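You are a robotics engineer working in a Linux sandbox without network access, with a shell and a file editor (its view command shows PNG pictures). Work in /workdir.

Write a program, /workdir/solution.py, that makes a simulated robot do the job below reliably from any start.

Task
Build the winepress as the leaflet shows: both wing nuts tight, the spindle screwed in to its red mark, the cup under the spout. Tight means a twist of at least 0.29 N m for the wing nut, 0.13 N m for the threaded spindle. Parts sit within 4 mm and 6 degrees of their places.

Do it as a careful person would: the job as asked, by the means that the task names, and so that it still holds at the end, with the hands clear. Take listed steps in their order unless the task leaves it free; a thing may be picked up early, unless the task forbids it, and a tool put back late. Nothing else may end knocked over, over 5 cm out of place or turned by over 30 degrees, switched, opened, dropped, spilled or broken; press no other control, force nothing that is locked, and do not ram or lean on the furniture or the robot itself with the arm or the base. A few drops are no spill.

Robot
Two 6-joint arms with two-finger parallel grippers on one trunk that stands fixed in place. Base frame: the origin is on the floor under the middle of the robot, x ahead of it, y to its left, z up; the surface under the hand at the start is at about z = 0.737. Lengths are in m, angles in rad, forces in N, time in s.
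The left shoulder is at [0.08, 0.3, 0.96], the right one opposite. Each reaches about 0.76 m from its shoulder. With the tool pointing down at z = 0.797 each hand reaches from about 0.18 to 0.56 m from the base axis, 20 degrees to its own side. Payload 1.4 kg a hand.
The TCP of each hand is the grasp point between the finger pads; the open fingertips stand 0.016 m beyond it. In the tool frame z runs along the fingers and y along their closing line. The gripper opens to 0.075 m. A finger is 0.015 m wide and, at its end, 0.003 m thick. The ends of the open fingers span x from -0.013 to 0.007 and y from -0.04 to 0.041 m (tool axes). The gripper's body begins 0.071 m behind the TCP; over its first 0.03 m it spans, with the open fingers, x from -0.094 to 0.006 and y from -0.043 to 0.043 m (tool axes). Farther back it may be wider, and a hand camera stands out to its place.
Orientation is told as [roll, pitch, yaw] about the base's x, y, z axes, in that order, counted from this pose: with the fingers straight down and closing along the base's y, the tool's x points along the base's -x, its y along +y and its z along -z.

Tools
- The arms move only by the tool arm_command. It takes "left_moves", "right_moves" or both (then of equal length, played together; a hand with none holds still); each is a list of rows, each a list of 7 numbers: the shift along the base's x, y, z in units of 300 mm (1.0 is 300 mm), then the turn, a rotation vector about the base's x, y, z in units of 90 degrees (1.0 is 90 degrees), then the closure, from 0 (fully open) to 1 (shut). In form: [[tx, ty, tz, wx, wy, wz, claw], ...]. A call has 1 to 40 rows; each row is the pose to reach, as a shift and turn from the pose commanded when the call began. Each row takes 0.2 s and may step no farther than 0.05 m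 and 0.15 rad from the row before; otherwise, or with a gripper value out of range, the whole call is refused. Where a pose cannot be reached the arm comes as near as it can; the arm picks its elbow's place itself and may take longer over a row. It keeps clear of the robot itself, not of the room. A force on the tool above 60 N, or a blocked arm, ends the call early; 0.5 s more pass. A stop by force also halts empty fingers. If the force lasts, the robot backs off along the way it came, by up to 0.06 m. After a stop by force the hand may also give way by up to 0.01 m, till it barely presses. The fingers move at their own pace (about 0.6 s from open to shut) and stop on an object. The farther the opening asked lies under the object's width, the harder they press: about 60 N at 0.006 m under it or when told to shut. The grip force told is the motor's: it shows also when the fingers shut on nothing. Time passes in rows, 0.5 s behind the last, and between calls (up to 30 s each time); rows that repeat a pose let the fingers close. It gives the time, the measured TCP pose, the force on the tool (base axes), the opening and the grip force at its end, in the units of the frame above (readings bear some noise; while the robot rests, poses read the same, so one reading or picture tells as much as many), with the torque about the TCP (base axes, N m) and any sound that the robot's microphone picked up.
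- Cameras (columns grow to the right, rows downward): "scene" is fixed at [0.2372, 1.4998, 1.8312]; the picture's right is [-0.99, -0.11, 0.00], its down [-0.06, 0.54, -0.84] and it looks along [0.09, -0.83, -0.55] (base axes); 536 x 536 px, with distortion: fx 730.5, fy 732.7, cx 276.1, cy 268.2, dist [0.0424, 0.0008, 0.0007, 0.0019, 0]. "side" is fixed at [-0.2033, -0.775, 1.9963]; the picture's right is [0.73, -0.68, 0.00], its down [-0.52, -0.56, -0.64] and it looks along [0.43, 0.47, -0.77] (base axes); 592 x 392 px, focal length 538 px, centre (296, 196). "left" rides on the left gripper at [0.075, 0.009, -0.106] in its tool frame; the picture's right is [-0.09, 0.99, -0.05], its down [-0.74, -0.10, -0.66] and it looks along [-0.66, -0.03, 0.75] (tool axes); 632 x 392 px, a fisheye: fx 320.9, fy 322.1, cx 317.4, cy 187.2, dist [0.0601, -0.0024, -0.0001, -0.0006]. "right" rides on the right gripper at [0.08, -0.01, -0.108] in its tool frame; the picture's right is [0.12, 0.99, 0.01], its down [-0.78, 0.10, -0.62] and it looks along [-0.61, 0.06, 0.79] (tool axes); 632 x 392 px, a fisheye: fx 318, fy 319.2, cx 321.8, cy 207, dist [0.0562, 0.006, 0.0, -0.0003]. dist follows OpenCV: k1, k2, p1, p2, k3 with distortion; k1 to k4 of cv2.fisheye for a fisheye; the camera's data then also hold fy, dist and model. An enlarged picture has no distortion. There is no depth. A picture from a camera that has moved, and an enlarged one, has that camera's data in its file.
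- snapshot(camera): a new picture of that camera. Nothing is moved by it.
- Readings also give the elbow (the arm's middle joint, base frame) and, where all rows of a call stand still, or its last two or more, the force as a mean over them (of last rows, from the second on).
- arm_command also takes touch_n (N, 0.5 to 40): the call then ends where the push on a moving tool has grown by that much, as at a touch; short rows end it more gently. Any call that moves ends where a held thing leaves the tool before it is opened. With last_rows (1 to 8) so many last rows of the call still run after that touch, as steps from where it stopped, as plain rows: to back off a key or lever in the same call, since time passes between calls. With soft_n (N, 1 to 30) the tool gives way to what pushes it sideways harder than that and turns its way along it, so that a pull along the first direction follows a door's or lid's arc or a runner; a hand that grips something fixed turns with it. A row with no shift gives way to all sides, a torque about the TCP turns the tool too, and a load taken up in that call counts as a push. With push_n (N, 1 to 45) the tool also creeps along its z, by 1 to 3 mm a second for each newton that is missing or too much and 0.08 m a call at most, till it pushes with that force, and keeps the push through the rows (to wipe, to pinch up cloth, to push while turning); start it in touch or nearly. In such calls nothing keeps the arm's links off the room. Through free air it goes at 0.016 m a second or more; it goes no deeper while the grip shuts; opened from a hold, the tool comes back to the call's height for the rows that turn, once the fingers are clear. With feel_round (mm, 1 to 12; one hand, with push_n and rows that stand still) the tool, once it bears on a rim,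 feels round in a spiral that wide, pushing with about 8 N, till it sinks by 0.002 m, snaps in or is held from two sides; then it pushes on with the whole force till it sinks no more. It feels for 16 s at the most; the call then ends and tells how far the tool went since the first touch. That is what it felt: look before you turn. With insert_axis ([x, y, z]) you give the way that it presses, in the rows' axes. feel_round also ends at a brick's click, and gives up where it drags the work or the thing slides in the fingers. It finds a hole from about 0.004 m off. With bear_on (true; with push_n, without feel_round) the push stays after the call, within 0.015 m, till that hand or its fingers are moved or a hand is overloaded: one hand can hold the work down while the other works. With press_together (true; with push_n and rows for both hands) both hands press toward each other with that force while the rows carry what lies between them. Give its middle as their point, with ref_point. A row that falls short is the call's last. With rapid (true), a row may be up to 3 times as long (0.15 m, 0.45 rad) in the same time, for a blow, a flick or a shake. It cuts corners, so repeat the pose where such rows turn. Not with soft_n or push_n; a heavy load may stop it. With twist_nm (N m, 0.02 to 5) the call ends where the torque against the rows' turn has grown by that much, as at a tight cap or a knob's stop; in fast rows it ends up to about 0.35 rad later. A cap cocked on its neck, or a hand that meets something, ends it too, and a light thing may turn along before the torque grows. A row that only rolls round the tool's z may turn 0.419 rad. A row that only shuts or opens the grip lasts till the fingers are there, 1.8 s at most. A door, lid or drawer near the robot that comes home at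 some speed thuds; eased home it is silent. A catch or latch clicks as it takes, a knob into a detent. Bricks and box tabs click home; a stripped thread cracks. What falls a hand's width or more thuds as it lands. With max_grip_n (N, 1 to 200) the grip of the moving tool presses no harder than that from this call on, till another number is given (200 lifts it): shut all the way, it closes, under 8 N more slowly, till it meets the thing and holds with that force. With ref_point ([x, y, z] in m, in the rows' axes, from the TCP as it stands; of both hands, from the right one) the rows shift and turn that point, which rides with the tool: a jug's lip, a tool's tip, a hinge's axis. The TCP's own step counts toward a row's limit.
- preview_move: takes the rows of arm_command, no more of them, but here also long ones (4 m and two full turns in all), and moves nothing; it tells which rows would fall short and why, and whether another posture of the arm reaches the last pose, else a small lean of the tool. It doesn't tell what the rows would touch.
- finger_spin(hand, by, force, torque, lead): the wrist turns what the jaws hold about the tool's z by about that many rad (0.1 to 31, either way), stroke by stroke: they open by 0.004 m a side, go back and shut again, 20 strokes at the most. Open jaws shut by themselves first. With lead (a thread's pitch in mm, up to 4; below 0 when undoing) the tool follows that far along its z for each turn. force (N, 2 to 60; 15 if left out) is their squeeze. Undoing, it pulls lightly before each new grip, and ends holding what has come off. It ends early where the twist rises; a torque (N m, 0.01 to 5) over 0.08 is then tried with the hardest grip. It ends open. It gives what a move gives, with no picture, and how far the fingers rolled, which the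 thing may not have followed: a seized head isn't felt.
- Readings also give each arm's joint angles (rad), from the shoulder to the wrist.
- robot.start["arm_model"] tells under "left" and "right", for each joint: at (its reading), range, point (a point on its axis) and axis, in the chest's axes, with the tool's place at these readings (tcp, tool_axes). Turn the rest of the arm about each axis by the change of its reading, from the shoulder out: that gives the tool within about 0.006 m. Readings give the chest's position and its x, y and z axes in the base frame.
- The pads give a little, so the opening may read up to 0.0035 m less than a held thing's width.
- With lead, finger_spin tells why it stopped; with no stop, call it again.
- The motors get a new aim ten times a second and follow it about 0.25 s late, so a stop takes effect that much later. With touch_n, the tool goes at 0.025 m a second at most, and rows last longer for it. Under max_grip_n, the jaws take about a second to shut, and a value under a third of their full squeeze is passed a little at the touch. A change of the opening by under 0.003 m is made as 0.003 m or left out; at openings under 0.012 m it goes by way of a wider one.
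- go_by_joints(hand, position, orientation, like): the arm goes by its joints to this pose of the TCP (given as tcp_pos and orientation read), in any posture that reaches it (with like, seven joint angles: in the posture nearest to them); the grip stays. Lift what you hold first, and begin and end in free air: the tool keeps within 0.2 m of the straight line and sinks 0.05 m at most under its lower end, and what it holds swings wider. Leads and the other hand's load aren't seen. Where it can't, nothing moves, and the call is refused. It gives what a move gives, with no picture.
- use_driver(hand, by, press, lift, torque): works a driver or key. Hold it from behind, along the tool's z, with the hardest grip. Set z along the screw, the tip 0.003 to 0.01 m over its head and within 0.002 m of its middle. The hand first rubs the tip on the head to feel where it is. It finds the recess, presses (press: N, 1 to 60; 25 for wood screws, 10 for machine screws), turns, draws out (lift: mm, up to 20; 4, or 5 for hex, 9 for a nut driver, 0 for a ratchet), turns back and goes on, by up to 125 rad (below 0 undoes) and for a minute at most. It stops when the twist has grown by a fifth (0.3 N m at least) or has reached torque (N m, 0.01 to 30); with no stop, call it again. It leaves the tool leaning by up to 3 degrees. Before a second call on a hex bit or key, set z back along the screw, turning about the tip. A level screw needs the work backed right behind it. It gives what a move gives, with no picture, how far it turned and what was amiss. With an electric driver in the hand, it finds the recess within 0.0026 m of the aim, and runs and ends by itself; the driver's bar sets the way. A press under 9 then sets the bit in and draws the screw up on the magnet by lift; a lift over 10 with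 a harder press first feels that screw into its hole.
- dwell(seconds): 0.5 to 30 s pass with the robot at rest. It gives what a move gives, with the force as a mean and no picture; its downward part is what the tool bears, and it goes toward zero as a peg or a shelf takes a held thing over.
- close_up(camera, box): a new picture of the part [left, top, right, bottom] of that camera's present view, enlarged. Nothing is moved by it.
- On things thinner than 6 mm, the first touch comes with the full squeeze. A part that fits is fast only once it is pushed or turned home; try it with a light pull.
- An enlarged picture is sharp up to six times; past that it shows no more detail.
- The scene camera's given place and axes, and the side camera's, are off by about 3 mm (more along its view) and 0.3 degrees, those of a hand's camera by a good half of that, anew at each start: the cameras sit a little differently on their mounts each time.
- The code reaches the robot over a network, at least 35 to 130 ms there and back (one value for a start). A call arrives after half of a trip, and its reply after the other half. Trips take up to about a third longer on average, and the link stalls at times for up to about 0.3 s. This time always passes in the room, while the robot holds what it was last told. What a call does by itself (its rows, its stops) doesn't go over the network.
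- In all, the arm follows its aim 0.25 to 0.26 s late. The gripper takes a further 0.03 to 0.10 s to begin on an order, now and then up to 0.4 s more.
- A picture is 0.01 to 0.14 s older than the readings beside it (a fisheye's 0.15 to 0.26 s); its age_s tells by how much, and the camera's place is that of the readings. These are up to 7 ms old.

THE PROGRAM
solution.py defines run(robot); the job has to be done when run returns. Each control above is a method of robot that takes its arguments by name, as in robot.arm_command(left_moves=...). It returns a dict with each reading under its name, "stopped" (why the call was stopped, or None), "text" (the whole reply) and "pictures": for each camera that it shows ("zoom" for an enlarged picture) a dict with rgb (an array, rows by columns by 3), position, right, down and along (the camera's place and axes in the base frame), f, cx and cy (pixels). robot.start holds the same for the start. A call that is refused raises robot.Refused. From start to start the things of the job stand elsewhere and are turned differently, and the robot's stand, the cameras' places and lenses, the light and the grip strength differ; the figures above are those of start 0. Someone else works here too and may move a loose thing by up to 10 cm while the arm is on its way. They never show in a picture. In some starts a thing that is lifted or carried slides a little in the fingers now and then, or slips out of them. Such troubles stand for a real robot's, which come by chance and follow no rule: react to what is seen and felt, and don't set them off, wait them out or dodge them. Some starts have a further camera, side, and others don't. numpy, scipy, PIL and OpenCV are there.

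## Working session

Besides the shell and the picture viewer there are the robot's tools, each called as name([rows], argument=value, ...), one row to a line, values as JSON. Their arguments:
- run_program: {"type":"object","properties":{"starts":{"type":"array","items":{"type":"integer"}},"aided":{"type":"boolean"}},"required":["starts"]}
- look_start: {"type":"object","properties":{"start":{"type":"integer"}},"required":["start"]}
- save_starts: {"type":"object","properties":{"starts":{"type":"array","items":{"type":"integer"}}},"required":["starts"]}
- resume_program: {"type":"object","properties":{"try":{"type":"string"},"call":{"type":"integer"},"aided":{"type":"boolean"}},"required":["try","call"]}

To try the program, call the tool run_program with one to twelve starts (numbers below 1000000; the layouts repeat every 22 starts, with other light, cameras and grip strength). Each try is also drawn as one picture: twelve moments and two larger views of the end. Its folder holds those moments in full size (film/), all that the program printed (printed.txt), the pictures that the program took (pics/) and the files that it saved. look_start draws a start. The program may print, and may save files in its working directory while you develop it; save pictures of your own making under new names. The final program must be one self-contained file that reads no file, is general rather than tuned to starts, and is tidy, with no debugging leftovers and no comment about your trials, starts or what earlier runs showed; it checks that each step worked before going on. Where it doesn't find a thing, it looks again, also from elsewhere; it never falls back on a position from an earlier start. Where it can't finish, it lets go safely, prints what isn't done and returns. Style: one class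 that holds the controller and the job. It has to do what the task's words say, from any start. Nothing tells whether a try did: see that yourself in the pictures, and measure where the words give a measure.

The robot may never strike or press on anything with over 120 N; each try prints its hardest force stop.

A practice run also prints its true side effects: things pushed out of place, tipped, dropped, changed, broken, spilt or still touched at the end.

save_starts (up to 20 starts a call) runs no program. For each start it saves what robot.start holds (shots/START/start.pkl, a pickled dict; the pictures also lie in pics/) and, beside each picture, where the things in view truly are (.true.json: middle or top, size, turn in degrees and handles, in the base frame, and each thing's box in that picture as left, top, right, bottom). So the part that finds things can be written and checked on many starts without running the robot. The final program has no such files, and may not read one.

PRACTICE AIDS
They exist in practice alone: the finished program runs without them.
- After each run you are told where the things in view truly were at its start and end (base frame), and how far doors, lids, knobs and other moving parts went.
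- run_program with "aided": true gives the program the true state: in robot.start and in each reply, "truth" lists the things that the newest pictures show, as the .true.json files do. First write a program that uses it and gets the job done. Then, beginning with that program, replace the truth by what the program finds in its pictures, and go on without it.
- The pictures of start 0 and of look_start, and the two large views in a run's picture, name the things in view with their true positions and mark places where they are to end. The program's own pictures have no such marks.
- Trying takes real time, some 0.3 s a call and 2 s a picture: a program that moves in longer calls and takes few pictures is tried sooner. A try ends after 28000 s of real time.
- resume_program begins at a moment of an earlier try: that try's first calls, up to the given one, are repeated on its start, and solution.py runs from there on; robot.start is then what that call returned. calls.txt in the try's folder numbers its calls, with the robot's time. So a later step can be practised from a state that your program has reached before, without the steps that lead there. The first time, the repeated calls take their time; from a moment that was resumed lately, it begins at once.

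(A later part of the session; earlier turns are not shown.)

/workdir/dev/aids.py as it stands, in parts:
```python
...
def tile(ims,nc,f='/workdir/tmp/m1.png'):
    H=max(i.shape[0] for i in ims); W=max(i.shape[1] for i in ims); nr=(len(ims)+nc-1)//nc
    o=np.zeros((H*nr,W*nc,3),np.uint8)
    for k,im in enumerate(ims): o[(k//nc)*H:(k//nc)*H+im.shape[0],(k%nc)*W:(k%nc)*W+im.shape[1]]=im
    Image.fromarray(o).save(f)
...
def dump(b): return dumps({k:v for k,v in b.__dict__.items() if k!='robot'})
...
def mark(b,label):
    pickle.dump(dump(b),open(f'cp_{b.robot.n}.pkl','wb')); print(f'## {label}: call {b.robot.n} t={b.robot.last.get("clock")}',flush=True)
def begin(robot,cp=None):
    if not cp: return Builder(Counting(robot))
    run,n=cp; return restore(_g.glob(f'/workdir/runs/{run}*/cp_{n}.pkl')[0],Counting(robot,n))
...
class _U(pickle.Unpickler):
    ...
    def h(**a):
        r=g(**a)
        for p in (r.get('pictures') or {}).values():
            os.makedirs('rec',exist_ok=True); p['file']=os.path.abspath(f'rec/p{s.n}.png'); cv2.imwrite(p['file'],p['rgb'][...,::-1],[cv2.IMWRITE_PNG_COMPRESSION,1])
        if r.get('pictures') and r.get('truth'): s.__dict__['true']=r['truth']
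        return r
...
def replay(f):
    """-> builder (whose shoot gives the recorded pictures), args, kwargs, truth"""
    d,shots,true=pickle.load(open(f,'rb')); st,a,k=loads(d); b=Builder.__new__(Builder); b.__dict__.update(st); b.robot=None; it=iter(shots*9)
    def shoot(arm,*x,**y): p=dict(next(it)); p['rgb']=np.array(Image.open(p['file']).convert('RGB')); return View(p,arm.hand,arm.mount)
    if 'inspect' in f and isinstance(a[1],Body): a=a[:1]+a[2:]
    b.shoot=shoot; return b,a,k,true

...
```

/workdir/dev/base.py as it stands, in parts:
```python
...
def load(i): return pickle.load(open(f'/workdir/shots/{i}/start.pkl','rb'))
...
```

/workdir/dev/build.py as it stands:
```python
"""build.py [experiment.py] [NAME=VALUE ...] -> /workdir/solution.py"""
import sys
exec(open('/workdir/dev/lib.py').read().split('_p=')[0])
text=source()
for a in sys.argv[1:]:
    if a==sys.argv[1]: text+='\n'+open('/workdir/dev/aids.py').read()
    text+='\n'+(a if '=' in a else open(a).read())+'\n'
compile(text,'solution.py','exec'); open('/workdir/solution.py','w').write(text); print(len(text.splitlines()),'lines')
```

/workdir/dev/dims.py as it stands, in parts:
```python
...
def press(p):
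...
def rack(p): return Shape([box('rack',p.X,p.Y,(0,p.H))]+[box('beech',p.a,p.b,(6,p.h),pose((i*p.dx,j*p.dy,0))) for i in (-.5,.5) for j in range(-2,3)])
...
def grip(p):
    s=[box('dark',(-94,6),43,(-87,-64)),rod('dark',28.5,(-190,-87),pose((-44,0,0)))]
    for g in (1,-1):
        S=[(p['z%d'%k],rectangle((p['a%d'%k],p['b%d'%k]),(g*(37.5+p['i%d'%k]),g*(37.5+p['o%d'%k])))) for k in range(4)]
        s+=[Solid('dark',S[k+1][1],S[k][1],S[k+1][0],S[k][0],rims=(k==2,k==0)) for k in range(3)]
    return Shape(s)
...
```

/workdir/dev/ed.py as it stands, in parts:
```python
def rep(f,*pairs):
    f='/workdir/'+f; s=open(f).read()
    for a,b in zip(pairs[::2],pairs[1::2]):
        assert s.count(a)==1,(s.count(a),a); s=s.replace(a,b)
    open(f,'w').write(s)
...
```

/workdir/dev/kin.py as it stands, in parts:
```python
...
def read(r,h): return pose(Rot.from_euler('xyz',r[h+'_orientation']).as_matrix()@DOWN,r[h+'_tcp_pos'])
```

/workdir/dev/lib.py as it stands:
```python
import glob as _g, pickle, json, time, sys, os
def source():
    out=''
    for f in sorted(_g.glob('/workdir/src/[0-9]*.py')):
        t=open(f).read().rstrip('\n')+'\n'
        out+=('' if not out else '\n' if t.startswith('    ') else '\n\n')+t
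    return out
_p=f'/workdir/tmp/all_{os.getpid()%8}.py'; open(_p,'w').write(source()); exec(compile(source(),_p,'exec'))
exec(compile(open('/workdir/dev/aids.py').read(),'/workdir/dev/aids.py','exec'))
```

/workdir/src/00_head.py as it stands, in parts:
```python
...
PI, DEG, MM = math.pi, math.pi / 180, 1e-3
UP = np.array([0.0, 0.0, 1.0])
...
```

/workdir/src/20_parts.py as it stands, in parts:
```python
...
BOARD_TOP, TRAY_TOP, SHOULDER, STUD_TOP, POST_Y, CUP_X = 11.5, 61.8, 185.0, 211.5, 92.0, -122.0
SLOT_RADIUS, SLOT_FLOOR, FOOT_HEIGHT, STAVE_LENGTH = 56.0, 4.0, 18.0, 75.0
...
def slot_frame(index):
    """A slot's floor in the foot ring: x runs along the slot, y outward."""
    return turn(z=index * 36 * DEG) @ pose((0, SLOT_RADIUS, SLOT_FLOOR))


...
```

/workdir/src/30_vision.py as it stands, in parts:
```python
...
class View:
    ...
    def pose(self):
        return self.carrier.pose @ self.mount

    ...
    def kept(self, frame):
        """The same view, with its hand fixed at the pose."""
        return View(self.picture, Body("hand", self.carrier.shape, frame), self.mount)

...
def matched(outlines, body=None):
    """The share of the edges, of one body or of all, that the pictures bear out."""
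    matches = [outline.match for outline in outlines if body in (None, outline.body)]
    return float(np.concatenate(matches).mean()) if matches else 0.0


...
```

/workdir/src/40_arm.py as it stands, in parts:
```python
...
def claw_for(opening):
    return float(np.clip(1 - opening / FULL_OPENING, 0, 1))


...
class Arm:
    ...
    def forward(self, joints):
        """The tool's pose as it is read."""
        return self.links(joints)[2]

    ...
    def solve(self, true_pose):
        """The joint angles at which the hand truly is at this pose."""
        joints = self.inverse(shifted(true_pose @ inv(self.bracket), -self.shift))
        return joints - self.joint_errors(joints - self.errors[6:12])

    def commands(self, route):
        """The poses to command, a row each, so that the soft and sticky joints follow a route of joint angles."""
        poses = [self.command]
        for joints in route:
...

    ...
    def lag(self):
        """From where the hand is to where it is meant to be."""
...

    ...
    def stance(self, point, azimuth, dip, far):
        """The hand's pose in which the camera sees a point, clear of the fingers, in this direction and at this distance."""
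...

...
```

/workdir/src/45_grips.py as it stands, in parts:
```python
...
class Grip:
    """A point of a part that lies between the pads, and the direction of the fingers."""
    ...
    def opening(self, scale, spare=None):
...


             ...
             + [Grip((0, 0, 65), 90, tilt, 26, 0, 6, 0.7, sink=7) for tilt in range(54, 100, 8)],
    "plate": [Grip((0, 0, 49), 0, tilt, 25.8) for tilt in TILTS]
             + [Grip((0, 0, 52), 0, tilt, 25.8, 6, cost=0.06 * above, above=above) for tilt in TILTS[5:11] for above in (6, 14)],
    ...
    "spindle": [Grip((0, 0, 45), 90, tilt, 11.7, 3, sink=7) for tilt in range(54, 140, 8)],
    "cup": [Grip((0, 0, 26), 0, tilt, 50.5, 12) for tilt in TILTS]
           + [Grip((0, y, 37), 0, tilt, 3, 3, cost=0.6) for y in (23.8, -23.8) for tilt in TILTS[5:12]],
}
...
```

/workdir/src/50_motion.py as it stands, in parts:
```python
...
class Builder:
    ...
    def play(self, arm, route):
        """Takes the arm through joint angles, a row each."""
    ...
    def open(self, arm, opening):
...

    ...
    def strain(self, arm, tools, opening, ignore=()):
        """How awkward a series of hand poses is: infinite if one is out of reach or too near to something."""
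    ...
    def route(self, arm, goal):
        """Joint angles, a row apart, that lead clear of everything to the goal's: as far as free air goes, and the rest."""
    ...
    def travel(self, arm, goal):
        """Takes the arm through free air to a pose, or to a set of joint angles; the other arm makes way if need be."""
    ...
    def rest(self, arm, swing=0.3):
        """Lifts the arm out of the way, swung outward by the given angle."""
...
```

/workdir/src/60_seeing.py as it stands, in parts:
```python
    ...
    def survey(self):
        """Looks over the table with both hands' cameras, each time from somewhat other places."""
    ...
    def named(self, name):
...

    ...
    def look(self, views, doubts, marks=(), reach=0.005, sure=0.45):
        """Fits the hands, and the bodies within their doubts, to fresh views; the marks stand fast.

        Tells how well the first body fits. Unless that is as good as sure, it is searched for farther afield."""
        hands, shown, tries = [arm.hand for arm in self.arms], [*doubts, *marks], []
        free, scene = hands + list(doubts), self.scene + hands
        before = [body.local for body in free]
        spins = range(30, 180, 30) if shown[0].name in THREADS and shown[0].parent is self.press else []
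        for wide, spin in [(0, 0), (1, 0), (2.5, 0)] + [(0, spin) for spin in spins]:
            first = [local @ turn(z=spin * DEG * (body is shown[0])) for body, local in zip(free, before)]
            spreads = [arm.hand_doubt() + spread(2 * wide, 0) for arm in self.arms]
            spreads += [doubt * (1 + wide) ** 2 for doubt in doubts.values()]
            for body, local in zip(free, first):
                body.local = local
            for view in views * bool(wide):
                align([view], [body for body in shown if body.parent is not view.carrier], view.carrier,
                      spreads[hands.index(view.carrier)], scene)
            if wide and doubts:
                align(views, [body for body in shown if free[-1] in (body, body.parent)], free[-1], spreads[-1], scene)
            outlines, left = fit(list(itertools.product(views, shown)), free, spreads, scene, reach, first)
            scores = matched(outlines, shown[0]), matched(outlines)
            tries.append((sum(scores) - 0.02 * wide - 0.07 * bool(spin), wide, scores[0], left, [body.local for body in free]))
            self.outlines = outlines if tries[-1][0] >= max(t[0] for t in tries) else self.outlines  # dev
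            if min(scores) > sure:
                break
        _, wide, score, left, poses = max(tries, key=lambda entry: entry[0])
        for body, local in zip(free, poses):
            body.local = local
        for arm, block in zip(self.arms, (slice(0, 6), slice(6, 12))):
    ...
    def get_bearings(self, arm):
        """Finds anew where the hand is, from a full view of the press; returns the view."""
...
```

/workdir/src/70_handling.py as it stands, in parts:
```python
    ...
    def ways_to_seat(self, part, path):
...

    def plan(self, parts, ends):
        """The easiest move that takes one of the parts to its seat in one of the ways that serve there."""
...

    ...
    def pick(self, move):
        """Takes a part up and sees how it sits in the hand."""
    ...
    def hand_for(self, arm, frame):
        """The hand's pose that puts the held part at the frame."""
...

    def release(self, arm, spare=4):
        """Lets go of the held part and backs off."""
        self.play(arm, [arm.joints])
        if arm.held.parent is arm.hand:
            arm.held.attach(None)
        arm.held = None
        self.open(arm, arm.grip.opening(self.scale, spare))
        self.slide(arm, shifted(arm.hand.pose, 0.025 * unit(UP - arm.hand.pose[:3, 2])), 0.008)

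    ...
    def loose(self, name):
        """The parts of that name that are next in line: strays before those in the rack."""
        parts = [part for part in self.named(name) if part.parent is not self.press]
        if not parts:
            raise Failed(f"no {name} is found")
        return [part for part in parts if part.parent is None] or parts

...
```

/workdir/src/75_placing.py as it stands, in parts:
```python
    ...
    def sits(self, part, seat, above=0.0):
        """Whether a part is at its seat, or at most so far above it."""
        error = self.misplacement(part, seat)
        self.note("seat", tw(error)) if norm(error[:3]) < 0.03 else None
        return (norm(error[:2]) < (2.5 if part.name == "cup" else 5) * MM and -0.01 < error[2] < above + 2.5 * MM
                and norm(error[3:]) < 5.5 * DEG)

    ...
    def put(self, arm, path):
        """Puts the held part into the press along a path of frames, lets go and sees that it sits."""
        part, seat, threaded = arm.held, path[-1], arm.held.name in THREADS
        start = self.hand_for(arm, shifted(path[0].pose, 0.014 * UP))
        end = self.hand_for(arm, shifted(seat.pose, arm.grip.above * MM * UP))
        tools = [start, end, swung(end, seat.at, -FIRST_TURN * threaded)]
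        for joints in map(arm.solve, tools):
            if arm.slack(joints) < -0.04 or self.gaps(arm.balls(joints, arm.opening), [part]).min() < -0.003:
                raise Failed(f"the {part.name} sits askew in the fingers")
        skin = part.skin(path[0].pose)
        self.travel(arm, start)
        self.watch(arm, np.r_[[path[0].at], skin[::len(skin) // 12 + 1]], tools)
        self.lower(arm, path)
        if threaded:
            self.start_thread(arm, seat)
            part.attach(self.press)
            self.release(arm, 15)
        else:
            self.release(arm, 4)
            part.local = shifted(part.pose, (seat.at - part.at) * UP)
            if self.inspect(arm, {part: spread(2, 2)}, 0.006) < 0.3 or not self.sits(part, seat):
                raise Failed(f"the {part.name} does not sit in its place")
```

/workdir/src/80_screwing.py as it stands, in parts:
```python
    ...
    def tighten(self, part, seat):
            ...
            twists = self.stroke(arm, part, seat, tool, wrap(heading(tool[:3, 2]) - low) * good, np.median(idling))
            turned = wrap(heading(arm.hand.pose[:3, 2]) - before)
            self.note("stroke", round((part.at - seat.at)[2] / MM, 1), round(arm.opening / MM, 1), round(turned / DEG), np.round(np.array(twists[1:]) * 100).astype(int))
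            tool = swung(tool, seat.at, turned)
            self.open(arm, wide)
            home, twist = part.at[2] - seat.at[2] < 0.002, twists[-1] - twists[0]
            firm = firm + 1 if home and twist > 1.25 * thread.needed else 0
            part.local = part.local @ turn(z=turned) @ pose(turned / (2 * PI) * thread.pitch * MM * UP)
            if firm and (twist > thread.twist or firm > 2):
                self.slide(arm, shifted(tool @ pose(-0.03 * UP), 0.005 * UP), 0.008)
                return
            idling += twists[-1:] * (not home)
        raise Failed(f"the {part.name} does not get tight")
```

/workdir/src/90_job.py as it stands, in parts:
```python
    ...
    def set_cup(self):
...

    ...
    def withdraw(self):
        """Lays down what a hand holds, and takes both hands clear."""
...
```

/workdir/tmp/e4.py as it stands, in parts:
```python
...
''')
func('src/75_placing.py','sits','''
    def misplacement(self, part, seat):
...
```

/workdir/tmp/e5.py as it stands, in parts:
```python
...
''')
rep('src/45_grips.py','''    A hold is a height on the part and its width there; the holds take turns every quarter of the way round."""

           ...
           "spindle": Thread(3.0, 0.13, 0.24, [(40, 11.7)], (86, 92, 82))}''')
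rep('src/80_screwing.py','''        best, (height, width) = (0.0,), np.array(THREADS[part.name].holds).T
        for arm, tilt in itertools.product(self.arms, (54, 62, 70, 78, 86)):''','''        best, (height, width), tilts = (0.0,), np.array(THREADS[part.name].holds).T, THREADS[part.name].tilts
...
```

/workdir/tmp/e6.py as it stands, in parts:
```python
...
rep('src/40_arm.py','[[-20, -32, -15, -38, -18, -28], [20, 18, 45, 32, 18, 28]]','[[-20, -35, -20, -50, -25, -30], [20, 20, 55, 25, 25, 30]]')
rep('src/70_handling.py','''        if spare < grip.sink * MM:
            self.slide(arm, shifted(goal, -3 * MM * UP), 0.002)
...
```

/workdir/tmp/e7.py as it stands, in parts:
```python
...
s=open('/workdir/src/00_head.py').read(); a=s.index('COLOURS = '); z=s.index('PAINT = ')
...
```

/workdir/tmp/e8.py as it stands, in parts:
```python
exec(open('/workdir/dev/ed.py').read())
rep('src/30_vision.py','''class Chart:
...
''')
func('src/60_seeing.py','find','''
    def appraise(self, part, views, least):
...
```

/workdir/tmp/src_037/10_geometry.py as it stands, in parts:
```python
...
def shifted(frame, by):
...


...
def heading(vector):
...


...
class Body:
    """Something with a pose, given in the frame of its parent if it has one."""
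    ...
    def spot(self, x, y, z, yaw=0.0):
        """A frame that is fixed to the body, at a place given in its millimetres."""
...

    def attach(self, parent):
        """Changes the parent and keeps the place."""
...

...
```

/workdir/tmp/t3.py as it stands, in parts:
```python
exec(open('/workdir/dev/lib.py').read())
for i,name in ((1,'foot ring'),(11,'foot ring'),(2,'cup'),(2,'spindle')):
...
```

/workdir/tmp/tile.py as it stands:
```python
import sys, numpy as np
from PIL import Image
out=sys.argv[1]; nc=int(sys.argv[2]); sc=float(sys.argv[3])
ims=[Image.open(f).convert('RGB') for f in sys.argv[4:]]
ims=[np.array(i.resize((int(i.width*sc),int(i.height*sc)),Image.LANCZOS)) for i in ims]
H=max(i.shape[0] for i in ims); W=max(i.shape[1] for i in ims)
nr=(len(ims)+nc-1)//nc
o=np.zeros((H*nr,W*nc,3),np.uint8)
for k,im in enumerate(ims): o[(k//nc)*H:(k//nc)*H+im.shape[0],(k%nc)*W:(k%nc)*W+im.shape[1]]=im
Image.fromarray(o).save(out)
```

View /workdir/tmp/a.png

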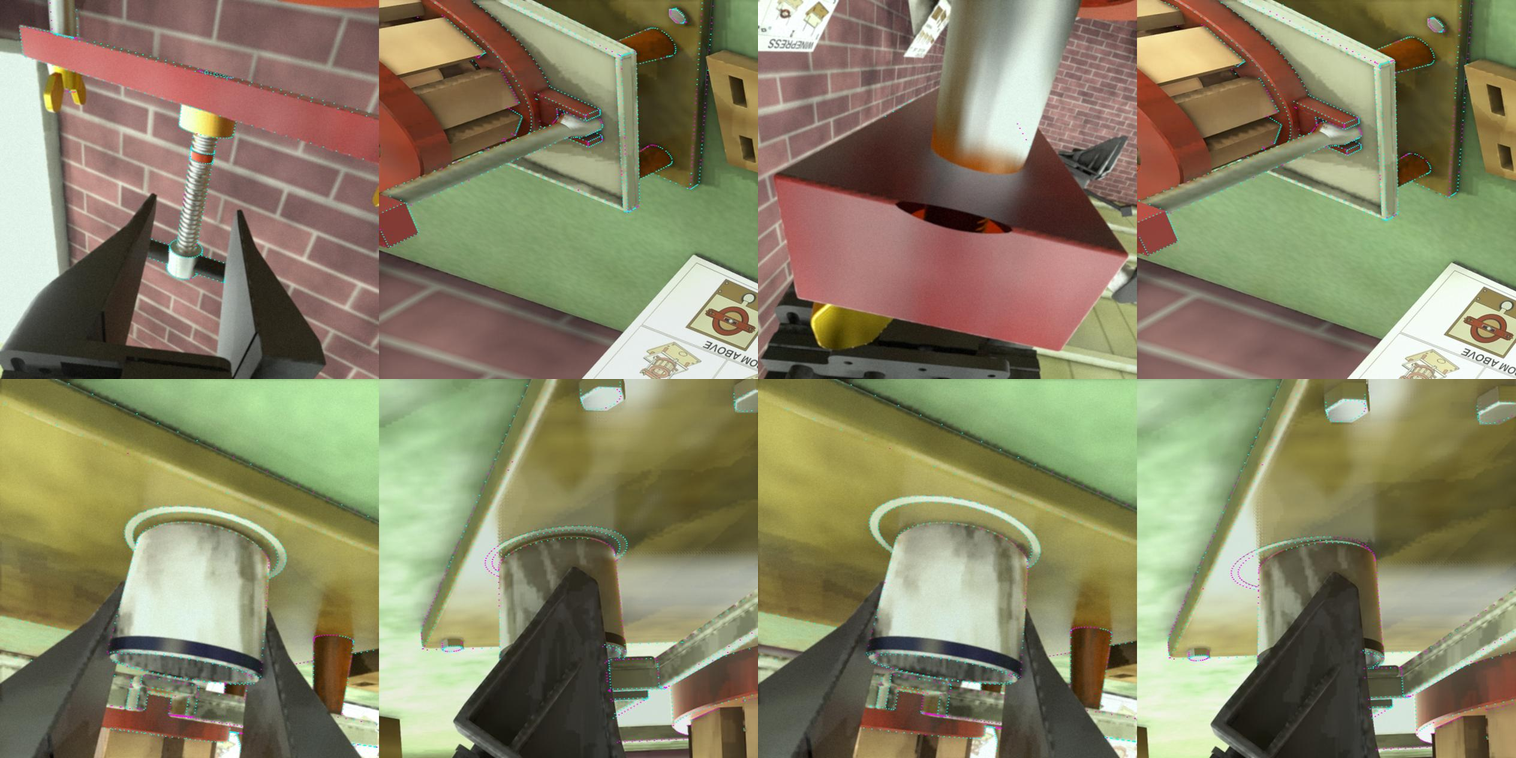

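```bash
cd /workdir && for r in runs/03[3-7]_start*; do [ -f $r/log.txt ] && { echo "$r: picks $(grep -c '^closed' $r/log.txt)"; awk '/^closed/{n++} /slipped|not seen in the hand|turned in the fingers|askew/{print "   pick",n,substr($0,1,90)}' $r/log.txt | grep -v travel; }; done; sed -n 1,200p dev/aids.py | grep -n "^def \|^class \|^Builder" | cut -c1-150
```

```text
runs/033_start11: picks 3
   pick 3     raise Failed(f"the {lost.name} slipped out of the fingers")
   pick 3 <run_path>.Failed: the stave slipped out of the fingers
runs/033_start12: picks 7
runs/033_start13: picks 6
runs/034_start14: picks 0
runs/034_start15: picks 0
runs/034_start16: picks 0
runs/034_start17: picks 0
runs/035_start11: picks 1
runs/035_start12: picks 4
   pick 3 Trying to set stave 2: the stave slipped out of the fingers.
runs/035_start13: picks 0
runs/035_start5: picks 6
runs/036_start13: picks 11
   pick 3 Trying to set stave 2: the stave is not seen in the hand.
runs/036_start33: picks 7
   pick 7 Trying to set stave 4: the stave slipped out of the fingers.
runs/036_start34: picks 16
runs/036_start5: picks 10
runs/037_start13: picks 12
runs/037_start33: picks 20
   pick 2 Trying to set the foot ring: the foot ring slipped out of the fingers.
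   pick 17 Trying to set the plate: the plate slipped out of the fingers.
runs/037_start34: picks 22
runs/037_start5: picks 20
4:def draw(view,outlines,sc=1):
13:def tile(ims,nc,f='/workdir/tmp/m1.png'):
18:def truth(i):
23:def tw(t): return np.r_[t[:3]/MM,t[3:]/DEG].round(1)
24:Builder.note=lambda s,*a,**k: print(*a,flush=True,**k)
25:class Fake:
27:def survey_of(i):
31:def true_scale(i):
35:def true_world(i):
42:class _P(pickle.Pickler):
47:class _U(pickle.Unpickler):
49:def dumps(o): f=io.BytesIO(); _P(f).dump(o); return f.getvalue()
50:def loads(d): return _U(io.BytesIO(d)).load()
51:def dump(b): return dumps({k:v for k,v in b.__dict__.items() if k!='robot'})
52:def restore(f,robot=None,cls=None):
60:def why(b,arm,T,opening,ignore=()):
64:class _P(pickle.Pickler):
68:class Counting:
80:def mark(b,label):
82:def begin(robot,cp=None):
87:def _look2(s,views,doubts,marks=(),reach=0.005,sure=0.45):
93:Builder.look=_look2
94:def tw(t): return '['+' '.join(f'{x:.1f}' for x in t[:3]/MM)+'|'+' '.join(f'{x:.1f}' for x in t[3:]/DEG)+']'
95:def pic(run,n):
97:def cp(run,n): return restore(_g.glob(f'/workdir/runs/{run}*/cp_{n}.pkl')[0])
98:def plot(series,W=1250,H=130,lim=None,label=''):
104:def resync(b,n):
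108:def topview(b,extra=(),px=420):
112:def who(b,arm,q,only=None):
117:class _P(pickle.Pickler):
122:class _U(pickle.Unpickler):
128:def _ga2(s,k):
138:def recorded(name):
150:def replay(f):
157:def rezero(b):
159:def views_of(i):
162:def chartpic(c,layer=1):
```

```bash
cd /workdir && python3 - <<'E'
exec(open('dev/ed.py').read())
rep('src/45_grips.py','[Grip((0, 0, 26), 0, tilt, 50.5, 12) for','[Grip((0, 0, 26), 0, tilt, 50.5, 12, above=5) for','3, 3, cost=0.6) for y','3, 3, cost=0.6, above=5) for y',
 '[Grip((0, 0, 49), 0, tilt, 25.8) for','[Grip((0, 0, 49), 0, tilt, 25.8, above=3) for')
rep('src/60_seeing.py','scores = matched(outlines, shown[0]), matched(outlines)','scores = matched(outlines, shown[0]) or matched(outlines), matched(outlines)',
 'Tells how well the first body fits. Unless','Tells how well the first body fits, or if it is hidden the rest. Unless')
rep('src/80_screwing.py','if firm and (twist > thread.twist or firm > 2):','if firm > 3 or firm > 1 and twist > thread.twist:')
rep('src/70_handling.py','''        """The parts of that name that are next in line: strays before those in the rack."""''','''        """The parts of that name that are next in line: strays on the press, then those in the rack, then other strays."""''',
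'''        return [part for part in parts if part.parent is None] or parts''','''        return ([part for part in parts if norm((part.middle - self.press.at)[:2]) < 0.11]
                or [part for part in parts if part.parent] or parts)''')
E
sed -n 64,93p dev/aids.py | cut -c1-260; sed -n 128,158p dev/aids.py | cut -c1-260
```

```text
class _P(pickle.Pickler):
    def persistent_id(s,o):
        if isinstance(o,Shape): return next((('S',n) for n,x in SHAPES.items() if x is o),None)
        if isinstance(o,type) and o.__name__ in('Body','Arm','Shape','Solid','View','Grip','Outline'): return ('C',o.__name__)
class Counting:
    """dev proxy: counts calls"""
    def __init__(s,robot,n=0): s.r=robot; s.n=n; s.start=robot.start; s.Refused=robot.Refused; s.last=robot.start
    def __getattr__(s,k):
        f=getattr(s.r,k)
        def g(**a):
            s.n+=1; r=f(**a)
            if 'clock' in r: s.last=r
            odd=[l.replace('; the commanded pose is now the measured one','; =m') for l in r['text'].split('\n') if l and not l.startswith(('stops so far','clock','left_','right_','chest','left joints','right joints'))]
            if odd and k not in('snapshot','close_up'): print(f'  [{s.n}',*odd,end=']\n')
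            return r
        return g
def mark(b,label):
    pickle.dump(dump(b),open(f'cp_{b.robot.n}.pkl','wb')); print(f'## {label}: call {b.robot.n} t={b.robot.last.get("clock")}',flush=True)
def begin(robot,cp=None):
    if not cp: return Builder(Counting(robot))
    run,n=cp; return restore(_g.glob(f'/workdir/runs/{run}*/cp_{n}.pkl')[0],Counting(robot,n))
_look=Builder.look
QUIET=False
def _look2(s,views,doubts,marks=(),reach=0.005,sure=0.45):
    h0=[a.hand.pose for a in s.arms]; p0=[p.local for p in doubts]
    r=_look(s,views,doubts,marks,reach,sure); n=getattr(s.robot,'n',0); o=s.__dict__.pop('outlines')
    if not QUIET: print(f'  look{n}',*[f'{a.name[0]}{tw(offset(h,a.hand.pose))}' for a,h in zip(s.arms,h0) if views[0].carrier is a.hand],*[f'{p.name[:4]}{tw(offset(q,p.local))}' for p,q in zip(doubts,p0)],*['%d/%d'%t for t in s.tries])
    tile([draw(v,o) for v in views],len(views),f'look{n}.jpg')
    return r
Builder.look=_look2
def _ga2(s,k):
    g=_ga(s,k)
    def h(**a):
        r=g(**a)
        for p in (r.get('pictures') or {}).values():
            os.makedirs('rec',exist_ok=True); p['file']=os.path.abspath(f'rec/p{s.n}.png'); cv2.imwrite(p['file'],p['rgb'][...,::-1],[cv2.IMWRITE_PNG_COMPRESSION,1])
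        if r.get('pictures') and r.get('truth'): s.__dict__['true']=r['truth']
        return r
    return h
Counting.__getattr__=_ga2
def recorded(name):
    f=getattr(Builder,name)
    def g(s,*a,**k):
        if not isinstance(s.robot,Counting): return f(s,*a,**k)
        n0=s.robot.n; d=dumps(({k:v for k,v in s.__dict__.items() if k!='robot'},a,k)); shots=[]; sh=Builder.shoot
        def shoot(*x,**y): v=sh(s,*x,**y); shots.append({k:v for k,v in v.picture.items() if k!='rgb'}); return v
        s.shoot=shoot
        try: return f(s,*a,**k)
        finally:
            del s.shoot; os.makedirs('rec',exist_ok=True); pickle.dump((d,shots,s.robot.__dict__.get('true')),open(f'rec/{name}{s.robot.n}.pkl','wb'))
    setattr(Builder,name,g)
for _n in ('inspect','sight','get_bearings'): recorded(_n)
def replay(f):
    """-> builder (whose shoot gives the recorded pictures), args, kwargs, truth"""
    d,shots,true=pickle.load(open(f,'rb')); st,a,k=loads(d); b=Builder.__new__(Builder); b.__dict__.update(st); b.robot=None; it=iter(shots*9)
    def shoot(arm,*x,**y): p=dict(next(it)); p['rgb']=np.array(Image.open(p['file']).convert('RGB')); return View(p,arm.hand,arm.mount)
    if 'inspect' in f and isinstance(a[1],Body): a=a[:1]+a[2:]
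    b.shoot=shoot; return b,a,k,true

def rezero(b):
    for a in b.arms: a.droop=np.array([0,-5,18,-18,0,0])*1e-3; a.aim=a.joints; a.command=a.forward(a.aim+a.lead-a.droop)
```

```bash
cd /workdir && cat > dev/x9.py <<'E'
def run(robot):
    import traceback
    b=begin(robot); out=sys.stdout; sys.stdout=open('log.txt','w'); rng=np.random.default_rng(int(robot.start['left_tcp_pos'][0]*1e5))
    b.survey(); res=[]
    try: b.set_cup(); res.append('cup ok')
    except Failed as e: res.append(str(e))
    b.withdraw(); mark(b,'cup')
    foot=Body('f',None,b.press.spot(0,0,TRAY_TOP,PI/2).local,b.press,b.scale)
    for n,k in enumerate((5,4,6,3,7,2,8,1)):
      try:
        slot=[foot.spot(*slot_frame(k)[:2,3],z,k*36*DEG) for z in (FOOT_HEIGHT,SLOT_FLOOR)]
        st=[s for s in b.named('stave') if s.parent]; m=b.plan(st,b.ways_to_seat(st[0],slot))
        if not m.arm: continue
        b.pick(m); arm=m.arm
        r=b.route(arm,arm.solve(b.hand_for(arm,shifted(slot[0].pose@m.end,0.014*UP))))[0]
        P=np.array([arm.forward(q)[:3,3] for q in [arm.joints]+r]); d=np.cumsum(norm(np.diff(P,axis=0),axis=1)); j=int(np.searchsorted(d,rng.uniform(0,0.12)))
        if j: b.play(arm,r[:j])
        p=arm.held; p.attach(None); arm.held=None; b.things.remove(p); arm.claw=claw_for(arm.opening+0.007); b.play(arm,r[j:j+4]); b.rest(arm,0.4)
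        at=p.middle*[1,1,0]+(b.table.at[2]+0.02)*UP; V=[]
        for aside in (-0.5,0.0,0.5):
            hands=[arm.stance(at,heading(at-arm.base)+aside,dip*DEG,far) for dip in ((35,45,55,65,75) if aside else (65,75,85)) for far in (0.22,0.26,0.3,0.36)]
            b.travel(arm,min(hands,key=lambda h:b.strain(arm,[h,shifted(h,-0.02*UP)],arm.opening)+5*norm(h[:3,3]-at)))
            V.append(b.get_bearings(arm).kept(arm.hand.pose))
        pickle.dump((dump(b),at,[(v.picture,v.carrier.local,v.mount) for v in V],b.robot.true),open(f'drop{n}.pkl','wb')); res.append(n)
      except Failed as e: print('Trying',e); res.append(str(e)[:20]); b.withdraw()
      except Exception: traceback.print_exc(file=sys.stdout); break
    sys.stdout=out; print(*res)
E
python3 dev/build.py dev/x9.py
```

```text
2302 lines
```

run_program(starts=[13,2,7,0], aided=true)

```text
start 13: the program ran to its end; ended at 342 s after 186 calls; force stops 0; side effects: winepress stave3 on the floor; picture: runs/042_start13/film.png
truly, at the start (base frame, m): slotted foot ring middle [0.658, -0.249, 0.75], turned 41.0 degrees; beech stave middle [0.344, 0.292, 0.783], turned -180.0 degrees; beech stave middle [0.344, 0.248, 0.783], turned -180.0 degrees; beech stave middle [0.344, 0.204, 0.783], turned -180.0 degrees; beech stave middle [0.345, 0.161, 0.783], turned -180.0 degrees; beech stave middle [0.345, 0.117, 0.783], turned -180.0 degrees; beech stave middle [0.402, 0.292, 0.783], turned -180.0 degrees; beech stave middle [0.402, 0.248, 0.783], turned -180.0 degrees; beech stave middle [0.403, 0.205, 0.783], turned -180.0 degrees; beech stave middle [0.403, 0.161, 0.783], turned -3.0 degrees; beech stave middle [0.403, 0.117, 0.783], turned -180.0 degrees; grooved top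 ring middle [0.592, 0.184, 0.749], turned -30.0 degrees; pressing plate middle [0.546, 0.364, 0.77], turned 73.0 degrees; cross beam middle [0.459, -0.326, 0.753], turned -115.0 degrees; juice cup middle [0.3, -0.005, 0.762], turned -94.0 degrees; wing nut middle [0.313, -0.228, 0.748], turned -15.0 degrees
truly, at the end (base frame, m): slotted foot ring middle [0.658, -0.249, 0.75], turned 41.0 degrees; beech stave middle [0.346, 0.291, 0.783], turned 180.0 degrees; beech stave middle [0.346, 0.248, 0.783], turned 180.0 degrees; beech stave middle [0.396, 0.23, 0.766], turned 89.0 degrees; beech stave middle [0.098, 0.308, 0.006], turned 130.0 degrees; beech stave middle [0.277, 0.062, 0.746], turned 98.0 degrees; beech stave middle [0.463, 0.302, 0.746], turned -29.0 degrees; beech stave middle [0.404, 0.251, 0.783], turned 180.0 degrees; beech stave middle [0.403, 0.204, 0.783], turned 180.0 degrees; beech stave middle [0.28, 0.187, 0.746], turned 73.0 degrees; beech stave middle [0.411, 0.044, 0.758], turned 172.0 degrees; grooved top ring middle [0.592, 0.184, 0.749], turned -30.0 degrees; pressing plate middle [0.546, 0.364, 0.77], turned 73.0 degrees; cross beam middle [0.459, -0.326, 0.753], turned -115.0 degrees; juice cup middle [0.393, -0.037, 0.773], turned -172.0 degrees; wing nut middle [0.313, -0.228, 0.748], turned -15.0 degrees
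the cup does not sit in its place a pose is out of the 1 2 5 a pose is out of the 7

start 2: the program ran to its end; ended at 393 s after 216 calls; force stops 0; side effects: winepress stave2 on the floor; winepress stave3 on the floor; winepress stave4 on the floor; picture: runs/042_start2/film.png
truly, at the start (base frame, m): slotted foot ring middle [0.725, 0.147, 0.746], turned -56.0 degrees; beech stave middle [0.428, 0.334, 0.782], turned 170.0 degrees; beech stave middle [0.42, 0.288, 0.782], turned 171.0 degrees; beech stave middle [0.412, 0.241, 0.782], turned 170.0 degrees; beech stave middle [0.404, 0.195, 0.782], turned 170.0 degrees; beech stave middle [0.396, 0.148, 0.782], turned 170.0 degrees; beech stave middle [0.49, 0.323, 0.782], turned 170.0 degrees; beech stave middle [0.482, 0.277, 0.782], turned 170.0 degrees; beech stave middle [0.474, 0.231, 0.782], turned 170.0 degrees; beech stave middle [0.466, 0.184, 0.782], turned 170.0 degrees; beech stave middle [0.458, 0.138, 0.782], turned 170.0 degrees; grooved top ring middle [0.727, -0.374, 0.745], turned -147.0 degrees; pressing plate middle [0.631, 0.36, 0.768], turned 77.0 degrees; cross beam middle [0.364, -0.287, 0.749], turned -92.0 degrees; juice cup middle [0.349, -0.032, 0.759], turned -4.0 degrees; wing nut middle [0.39, 0.032, 0.743], turned -119.0 degrees
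truly, at the end (base frame, m): slotted foot ring middle [0.725, 0.147, 0.746], turned -56.0 degrees; beech stave middle [0.43, 0.334, 0.782], turned 168.0 degrees; beech stave middle [0.422, 0.288, 0.782], turned 170.0 degrees; beech stave middle [0.651, -0.007, 0.002], turned -36.0 degrees; beech stave middle [0.151, 0.193, 0.002], turned -6.0 degrees; beech stave middle [0.356, 0.237, 0.01], turned 58.0 degrees; beech stave middle [0.553, 0.296, 0.742], turned -154.0 degrees; beech stave middle [0.437, 0.256, 0.764], turned -64.0 degrees; beech stave middle [0.537, 0.241, 0.753], turned 89.0 degrees; beech stave middle [0.512, 0.192, 0.756], turned 80.0 degrees; beech stave middle [0.556, 0.16, 0.742], turned -24.0 degrees; grooved top ring middle [0.727, -0.374, 0.745], turned -147.0 degrees; pressing plate middle [0.631, 0.36, 0.768], turned 77.0 degrees; cross beam middle [0.364, -0.287, 0.749], turned -92.0 degrees; juice cup middle [0.462, -0.057, 0.771], turned -64.0 degrees; wing nut middle [0.39, 0.032, 0.743], turned -119.0 degrees
the cup does not sit in its place a pose is out of the a pose is out of the a pose is out of the a pose is out of the a pose is out of the 5 6 7

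start 7: the program ran to its end; ended at 277 s after 170 calls; force stops 0; side effects: winepress stave2 was dropped, not set down; picture: runs/042_start7/film.png
truly, at the start (base frame, m): slotted foot ring middle [0.698, -0.131, 0.752], turned 116.0 degrees; beech stave middle [0.378, 0.499, 0.786], turned -171.0 degrees; beech stave middle [0.385, 0.454, 0.786], turned -171.0 degrees; beech stave middle [0.392, 0.41, 0.786], turned -171.0 degrees; beech stave middle [0.399, 0.365, 0.786], turned -171.0 degrees; beech stave middle [0.407, 0.321, 0.786], turned -171.0 degrees; beech stave middle [0.437, 0.508, 0.786], turned -171.0 degrees; beech stave middle [0.445, 0.464, 0.786], turned -171.0 degrees; beech stave middle [0.452, 0.419, 0.786], turned -171.0 degrees; beech stave middle [0.459, 0.375, 0.786], turned -171.0 degrees; beech stave middle [0.466, 0.33, 0.786], turned -171.0 degrees; grooved top ring middle [0.65, 0.408, 0.751], turned 103.0 degrees; pressing plate middle [0.417, 0.664, 0.773], turned -32.0 degrees; cross beam middle [0.486, -0.137, 0.755], turned 80.0 degrees; juice cup middle [0.369, 0.053, 0.764], turned -137.0 degrees; wing nut middle [0.399, -0.24, 0.75], turned -24.0 degrees
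truly, at the end (base frame, m): slotted foot ring middle [0.698, -0.131, 0.752], turned 116.0 degrees; beech stave middle [0.373, 0.498, 0.786], turned -170.0 degrees; beech stave middle [0.381, 0.454, 0.786], turned -170.0 degrees; beech stave middle [0.428, 0.442, 0.769], turned -77.0 degrees; beech stave middle [0.397, 0.365, 0.786], turned -170.0 degrees; beech stave middle [0.475, 0.279, 0.748], turned -75.0 degrees; beech stave middle [0.432, 0.509, 0.786], turned -170.0 degrees; beech stave middle [0.518, 0.506, 0.748], turned 23.0 degrees; beech stave middle [0.448, 0.42, 0.786], turned -169.0 degrees; beech stave middle [0.569, 0.386, 0.748], turned -172.0 degrees; beech stave middle [0.509, 0.407, 0.748], turned 170.0 degrees; grooved top ring middle [0.65, 0.408, 0.751], turned 103.0 degrees; pressing plate middle [0.417, 0.664, 0.773], turned -32.0 degrees; cross beam middle [0.486, -0.137, 0.755], turned 80.0 degrees; juice cup middle [0.432, 0.11, 0.776], turned -116.0 degrees; wing nut middle [0.399, -0.24, 0.75], turned -24.0 degrees
the cup does not sit in its place 0 the stave is not whe 2 5 6 7

start 0: the program ran to its end; ended at 313 s after 175 calls; force stops 0; side effects: none; picture: runs/042_start0/film.png
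truly, at the start (base frame, m): slotted foot ring middle [0.61, -0.369, 0.746], turned -87.0 degrees; beech stave middle [0.31, 0.303, 0.78], turned -175.0 degrees; beech stave middle [0.314, 0.259, 0.78], turned -175.0 degrees; beech stave middle [0.318, 0.215, 0.78], turned -175.0 degrees; beech stave middle [0.321, 0.171, 0.78], turned -175.0 degrees; beech stave middle [0.325, 0.127, 0.78], turned -175.0 degrees; beech stave middle [0.368, 0.308, 0.78], turned -175.0 degrees; beech stave middle [0.372, 0.264, 0.78], turned -175.0 degrees; beech stave middle [0.376, 0.22, 0.78], turned -174.0 degrees; beech stave middle [0.38, 0.176, 0.78], turned -178.0 degrees; beech stave middle [0.384, 0.133, 0.78], turned -175.0 degrees; grooved top ring middle [0.509, 0.173, 0.745], turned 171.0 degrees; pressing plate middle [0.529, 0.411, 0.767], turned 93.0 degrees; cross beam middle [0.527, -0.538, 0.749], turned -176.0 degrees; juice cup middle [0.664, -0.101, 0.758], turned 17.0 degrees; wing nut middle [0.374, -0.397, 0.744], turned -101.0 degrees
truly, at the end (base frame, m): slotted foot ring middle [0.61, -0.369, 0.746], turned -87.0 degrees; beech stave middle [0.31, 0.303, 0.78], turned -175.0 degrees; beech stave middle [0.313, 0.259, 0.78], turned -175.0 degrees; beech stave middle [0.335, 0.269, 0.771], turned 90.0 degrees; beech stave middle [0.26, 0.19, 0.742], turned -170.0 degrees; beech stave middle [0.342, 0.13, 0.779], turned -175.0 degrees; beech stave middle [0.368, 0.308, 0.78], turned -175.0 degrees; beech stave middle [0.372, 0.267, 0.78], turned -175.0 degrees; beech stave middle [0.443, 0.236, 0.742], turned 164.0 degrees; beech stave middle [0.331, 0.192, 0.763], turned -80.0 degrees; beech stave middle [0.388, 0.132, 0.781], turned -175.0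 degrees; grooved top ring middle [0.509, 0.173, 0.745], turned 171.0 degrees; pressing plate middle [0.529, 0.411, 0.767], turned 93.0 degrees; cross beam middle [0.527, -0.538, 0.749], turned -176.0 degrees; juice cup middle [0.402, -0.061, 0.77], turned -3.0 degrees; wing nut middle [0.374, -0.397, 0.744], turned -101.0 degrees
cup ok a pose is out of the 1 a pose is out of the the stave is not whe a pose is out of the 7
```

```bash
cd /workdir && for s in 13 2 7 0; do echo "== $s"; grep -v "^   leg" runs/042_start$s/log.txt | awk '/## cup/{exit} {print}' | cut -c1-130 | tail -5; done; grep -h "\[[0-9]* " runs/042_start*/log.txt | grep "^  \[" | cut -c1-150 | head
```

```text
== 13
line up [0.4 0.5 -0.5|-0.7 -0.3 0.1]
  look54 r[-0.5 -1.6 0.4|0.2 0.0 0.1] cup[-0.0 -0.0 0.1|0.3 0.2 -0.0] 59/58
seat [1.6 -1.6 1.2|0.2 -0.0 0.0]
  look59 r[0.7 -0.0 0.9|0.1 0.1 0.1] cup[0.2 -0.2 0.6|-0.3 -0.4 -0.0] 58/58
seat [2.9 -1.1 0.6|-0.1 -0.5 -0.0]
== 2
line up [-0.5 -0.1 -1.0|0.0 0.1 -0.1]
  look63 r[-0.6 -0.7 -0.0|0.1 -0.0 0.1] cup[-0.1 -0.0 0.1|0.0 0.0 0.0] 64/59
seat [0.8 0.3 2.1|0.0 -0.2 0.0]
  look68 r[0.7 0.2 1.2|-0.1 0.2 -0.0] cup[0.7 2.1 0.8|-0.8 0.2 0.0] 61/58
seat [3.9 4.6 0.8|-0.5 -0.4 -0.0]
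== 7
line up [-0.2 -0.9 0.9|-0.0 0.0 -0.1]
  look58 l[-0.8 0.8 -0.1|-0.1 -0.1 -0.1] cup[-0.1 0.0 0.1|0.0 0.0 -0.0] 66/62
seat [1.3 0.1 1.3|0.0 -0.2 0.0]
  look63 l[-0.1 0.6 1.2|-0.1 0.0 -0.2] cup[-0.1 0.2 0.9|0.6 -0.0 0.1] 66/61
seat [4.3 -1.5 0.9|0.4 -0.5 0.0]
== 0
line up [0.6 -0.7 0.4|-0.3 -0.3 0.1]
  look60 r[-0.2 0.1 -0.1|-0.0 -0.0 0.0] cup[-0.1 0.0 0.1|0.1 -0.0 0.0] 55/56
seat [-0.1 0.3 1.6|0.2 0.1 -0.0]
  look65 r[-0.0 -0.9 0.1|0.2 -0.0 -0.0] cup[0.5 -0.3 0.8|-0.7 -1.0 0.0] 55/56
seat [1.0 0.3 0.8|-0.4 -0.9 -0.0]
  [98 heard: thud]
  [74 heard: thud, thud]
  [91 heard: thud]
  [113 heard: thud]
  [176 heard: thud, thud]
  [82 heard: thud, thud]
  [99 heard: thud]
  [118 heard: thud]
  [189 heard: thud]
  [77 heard: thud]
```

```bash
cd /workdir && sed -n '56,63p' runs/042_start7/calls.txt | cut -c1-250; python3 tmp/tile.py tmp/a.png 2 0.6 runs/042_start7/look58.jpg runs/042_start7/look63.jpg runs/042_start2/look63.jpg runs/042_start2/look68.jpg
```

```text
56 104.2 s arm_command
57 104.3 s close_up
58 104.4 s close_up
59 105.5 s arm_command
60 106.7 s arm_command
61 108.1 s arm_command
62 108.2 s close_up
63 108.4 s close_up
```

View /workdir/tmp/a.png

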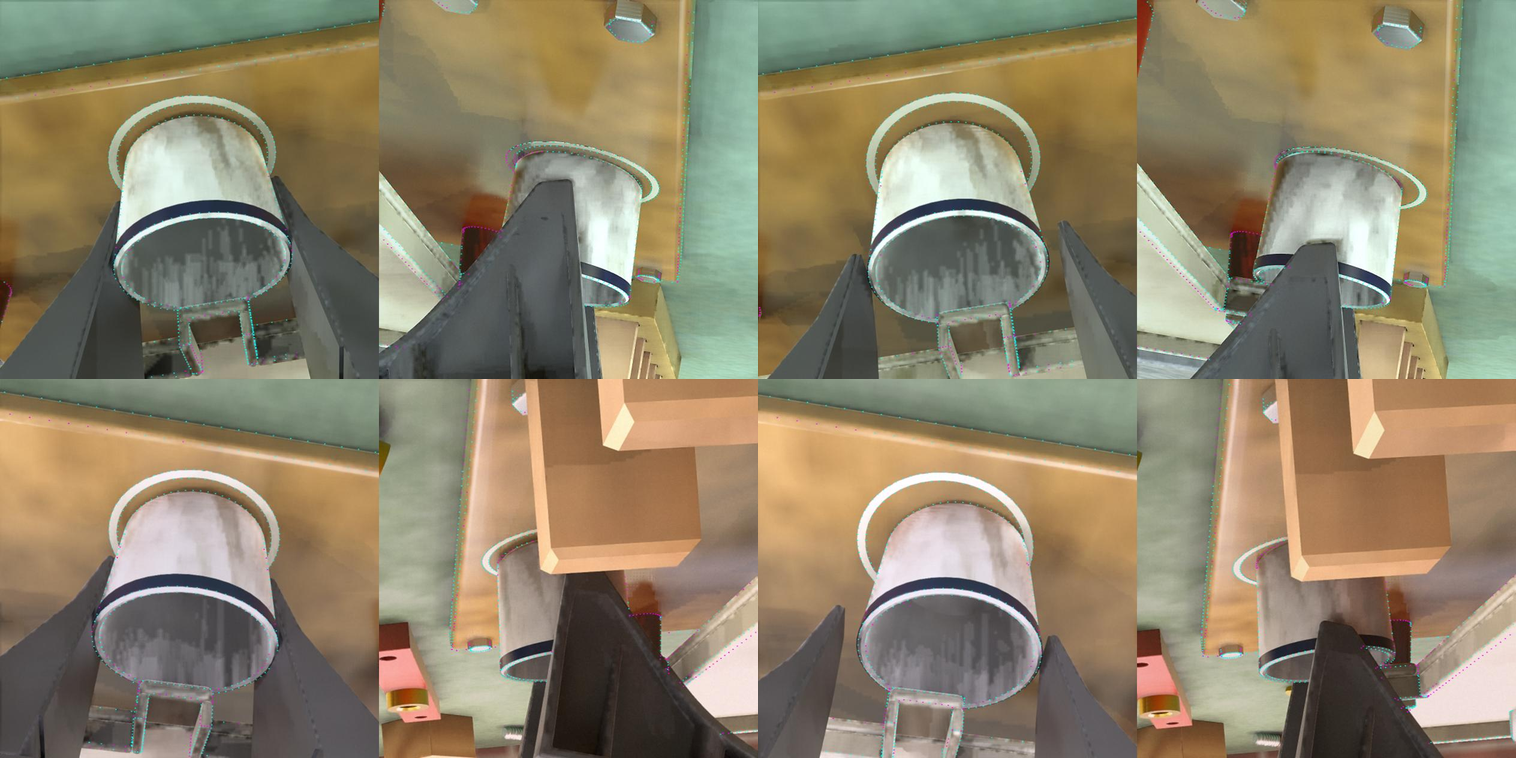

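```bash
cd /workdir && cat > tmp/t5.py <<'E'
exec(open('/workdir/dev/lib.py').read())
for r,n in (('042_start13',54),('042_start2',63),('042_start7',58),('042_start0',60)):
    b,a,k,_=replay(f'runs/{r}/rec/inspect{n}.pkl'); arm=a[0]; R=arm.held.pose[:3,:3]
    c0=arm.command; lag=arm.lag; l0=arm.lead.copy(); dj=arm.joints-arm.aim
    c=arm.commands([arm.joints])[-1]
    print(r,'lag',(lag@R/MM).round(1),'dcmd',((c-c0)[:3,3]@R/MM).round(1),'dj',(dj*1e3).round(1),'lead',(l0*1e3).round(),(arm.lead*1e3).round(),round(arm.opening/MM,1),round(arm.grip.opening(b.scale,4)/MM,1),arm.grip.tilt)
E
python3 tmp/t5.py
```

```text
042_start13 lag [-0.9 -0.2 -0.1] dcmd [0.9 0.  0.1] dj [-0.1  0.1  1.  -5.4  1.5 -0.2] lead [  1.   4.   2. -11.   7.  -9.] [  1.   4.   2. -11.   7.  -9.] 48.1 57.5 32
042_start2 lag [-0.3 -1.1 -0.9] dcmd [2.7 1.  3.7] dj [ 2.1 -0.9 -2.1 -0.   1.9  0.1] lead [  1.   4.   2. -11.  -7.   2.] [  1.  -0.  -2. -11.   3.   2.] 51.7 61.0 15
042_start7 lag [-0.6  0.7  0. ] dcmd [ 1.6 -1.2  0.7] dj [-0.6  0.9 -1.3 -2.2  0.2  0.5] lead [ -1.   4.   2. -11.   7.   1.] [ -1.   4.  -2. -11.   7.   3.] 49.5 58.7 15
042_start0 lag [ 0.  -0.2 -0.4] dcmd [-1.6  0.2  1.1] dj [ 0.3 -1.8 -2.7  7.5  0.2  2.3] lead [  1.   4.   2. -11.   7.  -9.] [ 1. -4. -2. 11.  7.  3.] 5.0 10.9 53
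```

```bash
cd /workdir && python3 - <<'E'
exec(open('dev/ed.py').read())
rep('src/70_handling.py','''        self.play(arm, [arm.joints])
        if arm.held.parent''','''        if norm(arm.lag) > 0.002:  # the arm first stops pressing
            self.play(arm, [arm.joints])
        if arm.held.parent''')
rep('src/75_placing.py','self.release(arm, 4)','self.release(arm, 8 if part.name == "cup" else 4)','(2.5 if part.name == "cup" else 5)','(2.8 if part.name == "cup" else 5)')
rep('src/45_grips.py','12, above=5)','12, above=5.5)','cost=0.6, above=5)','cost=0.6, above=5.5)')
E
cat > tmp/t6.py <<'E'
exec(open('/workdir/dev/lib.py').read())
ims=[]
for f in ('042_start13/drop7','042_start2/drop7','042_start0/drop7'):
    d,at,V,true=pickle.load(open(f'runs/{f}.pkl','rb')); ims+=[V[0][0]['rgb'],V[1][0]['rgb']]
print([t for t in true if 'stave' in str(t)][2])
tile(ims,2,'tmp/a.png')
E
python3 tmp/t6.py
```

```text
{'name': 'beech stave', 'centre': [0.335, 0.269, 0.771], 'size': [0.025, 0.01, 0.073], 'yaw': 90.0, 'tilt': 90, 'foot_top_z': [0.758, 0.783]}
```

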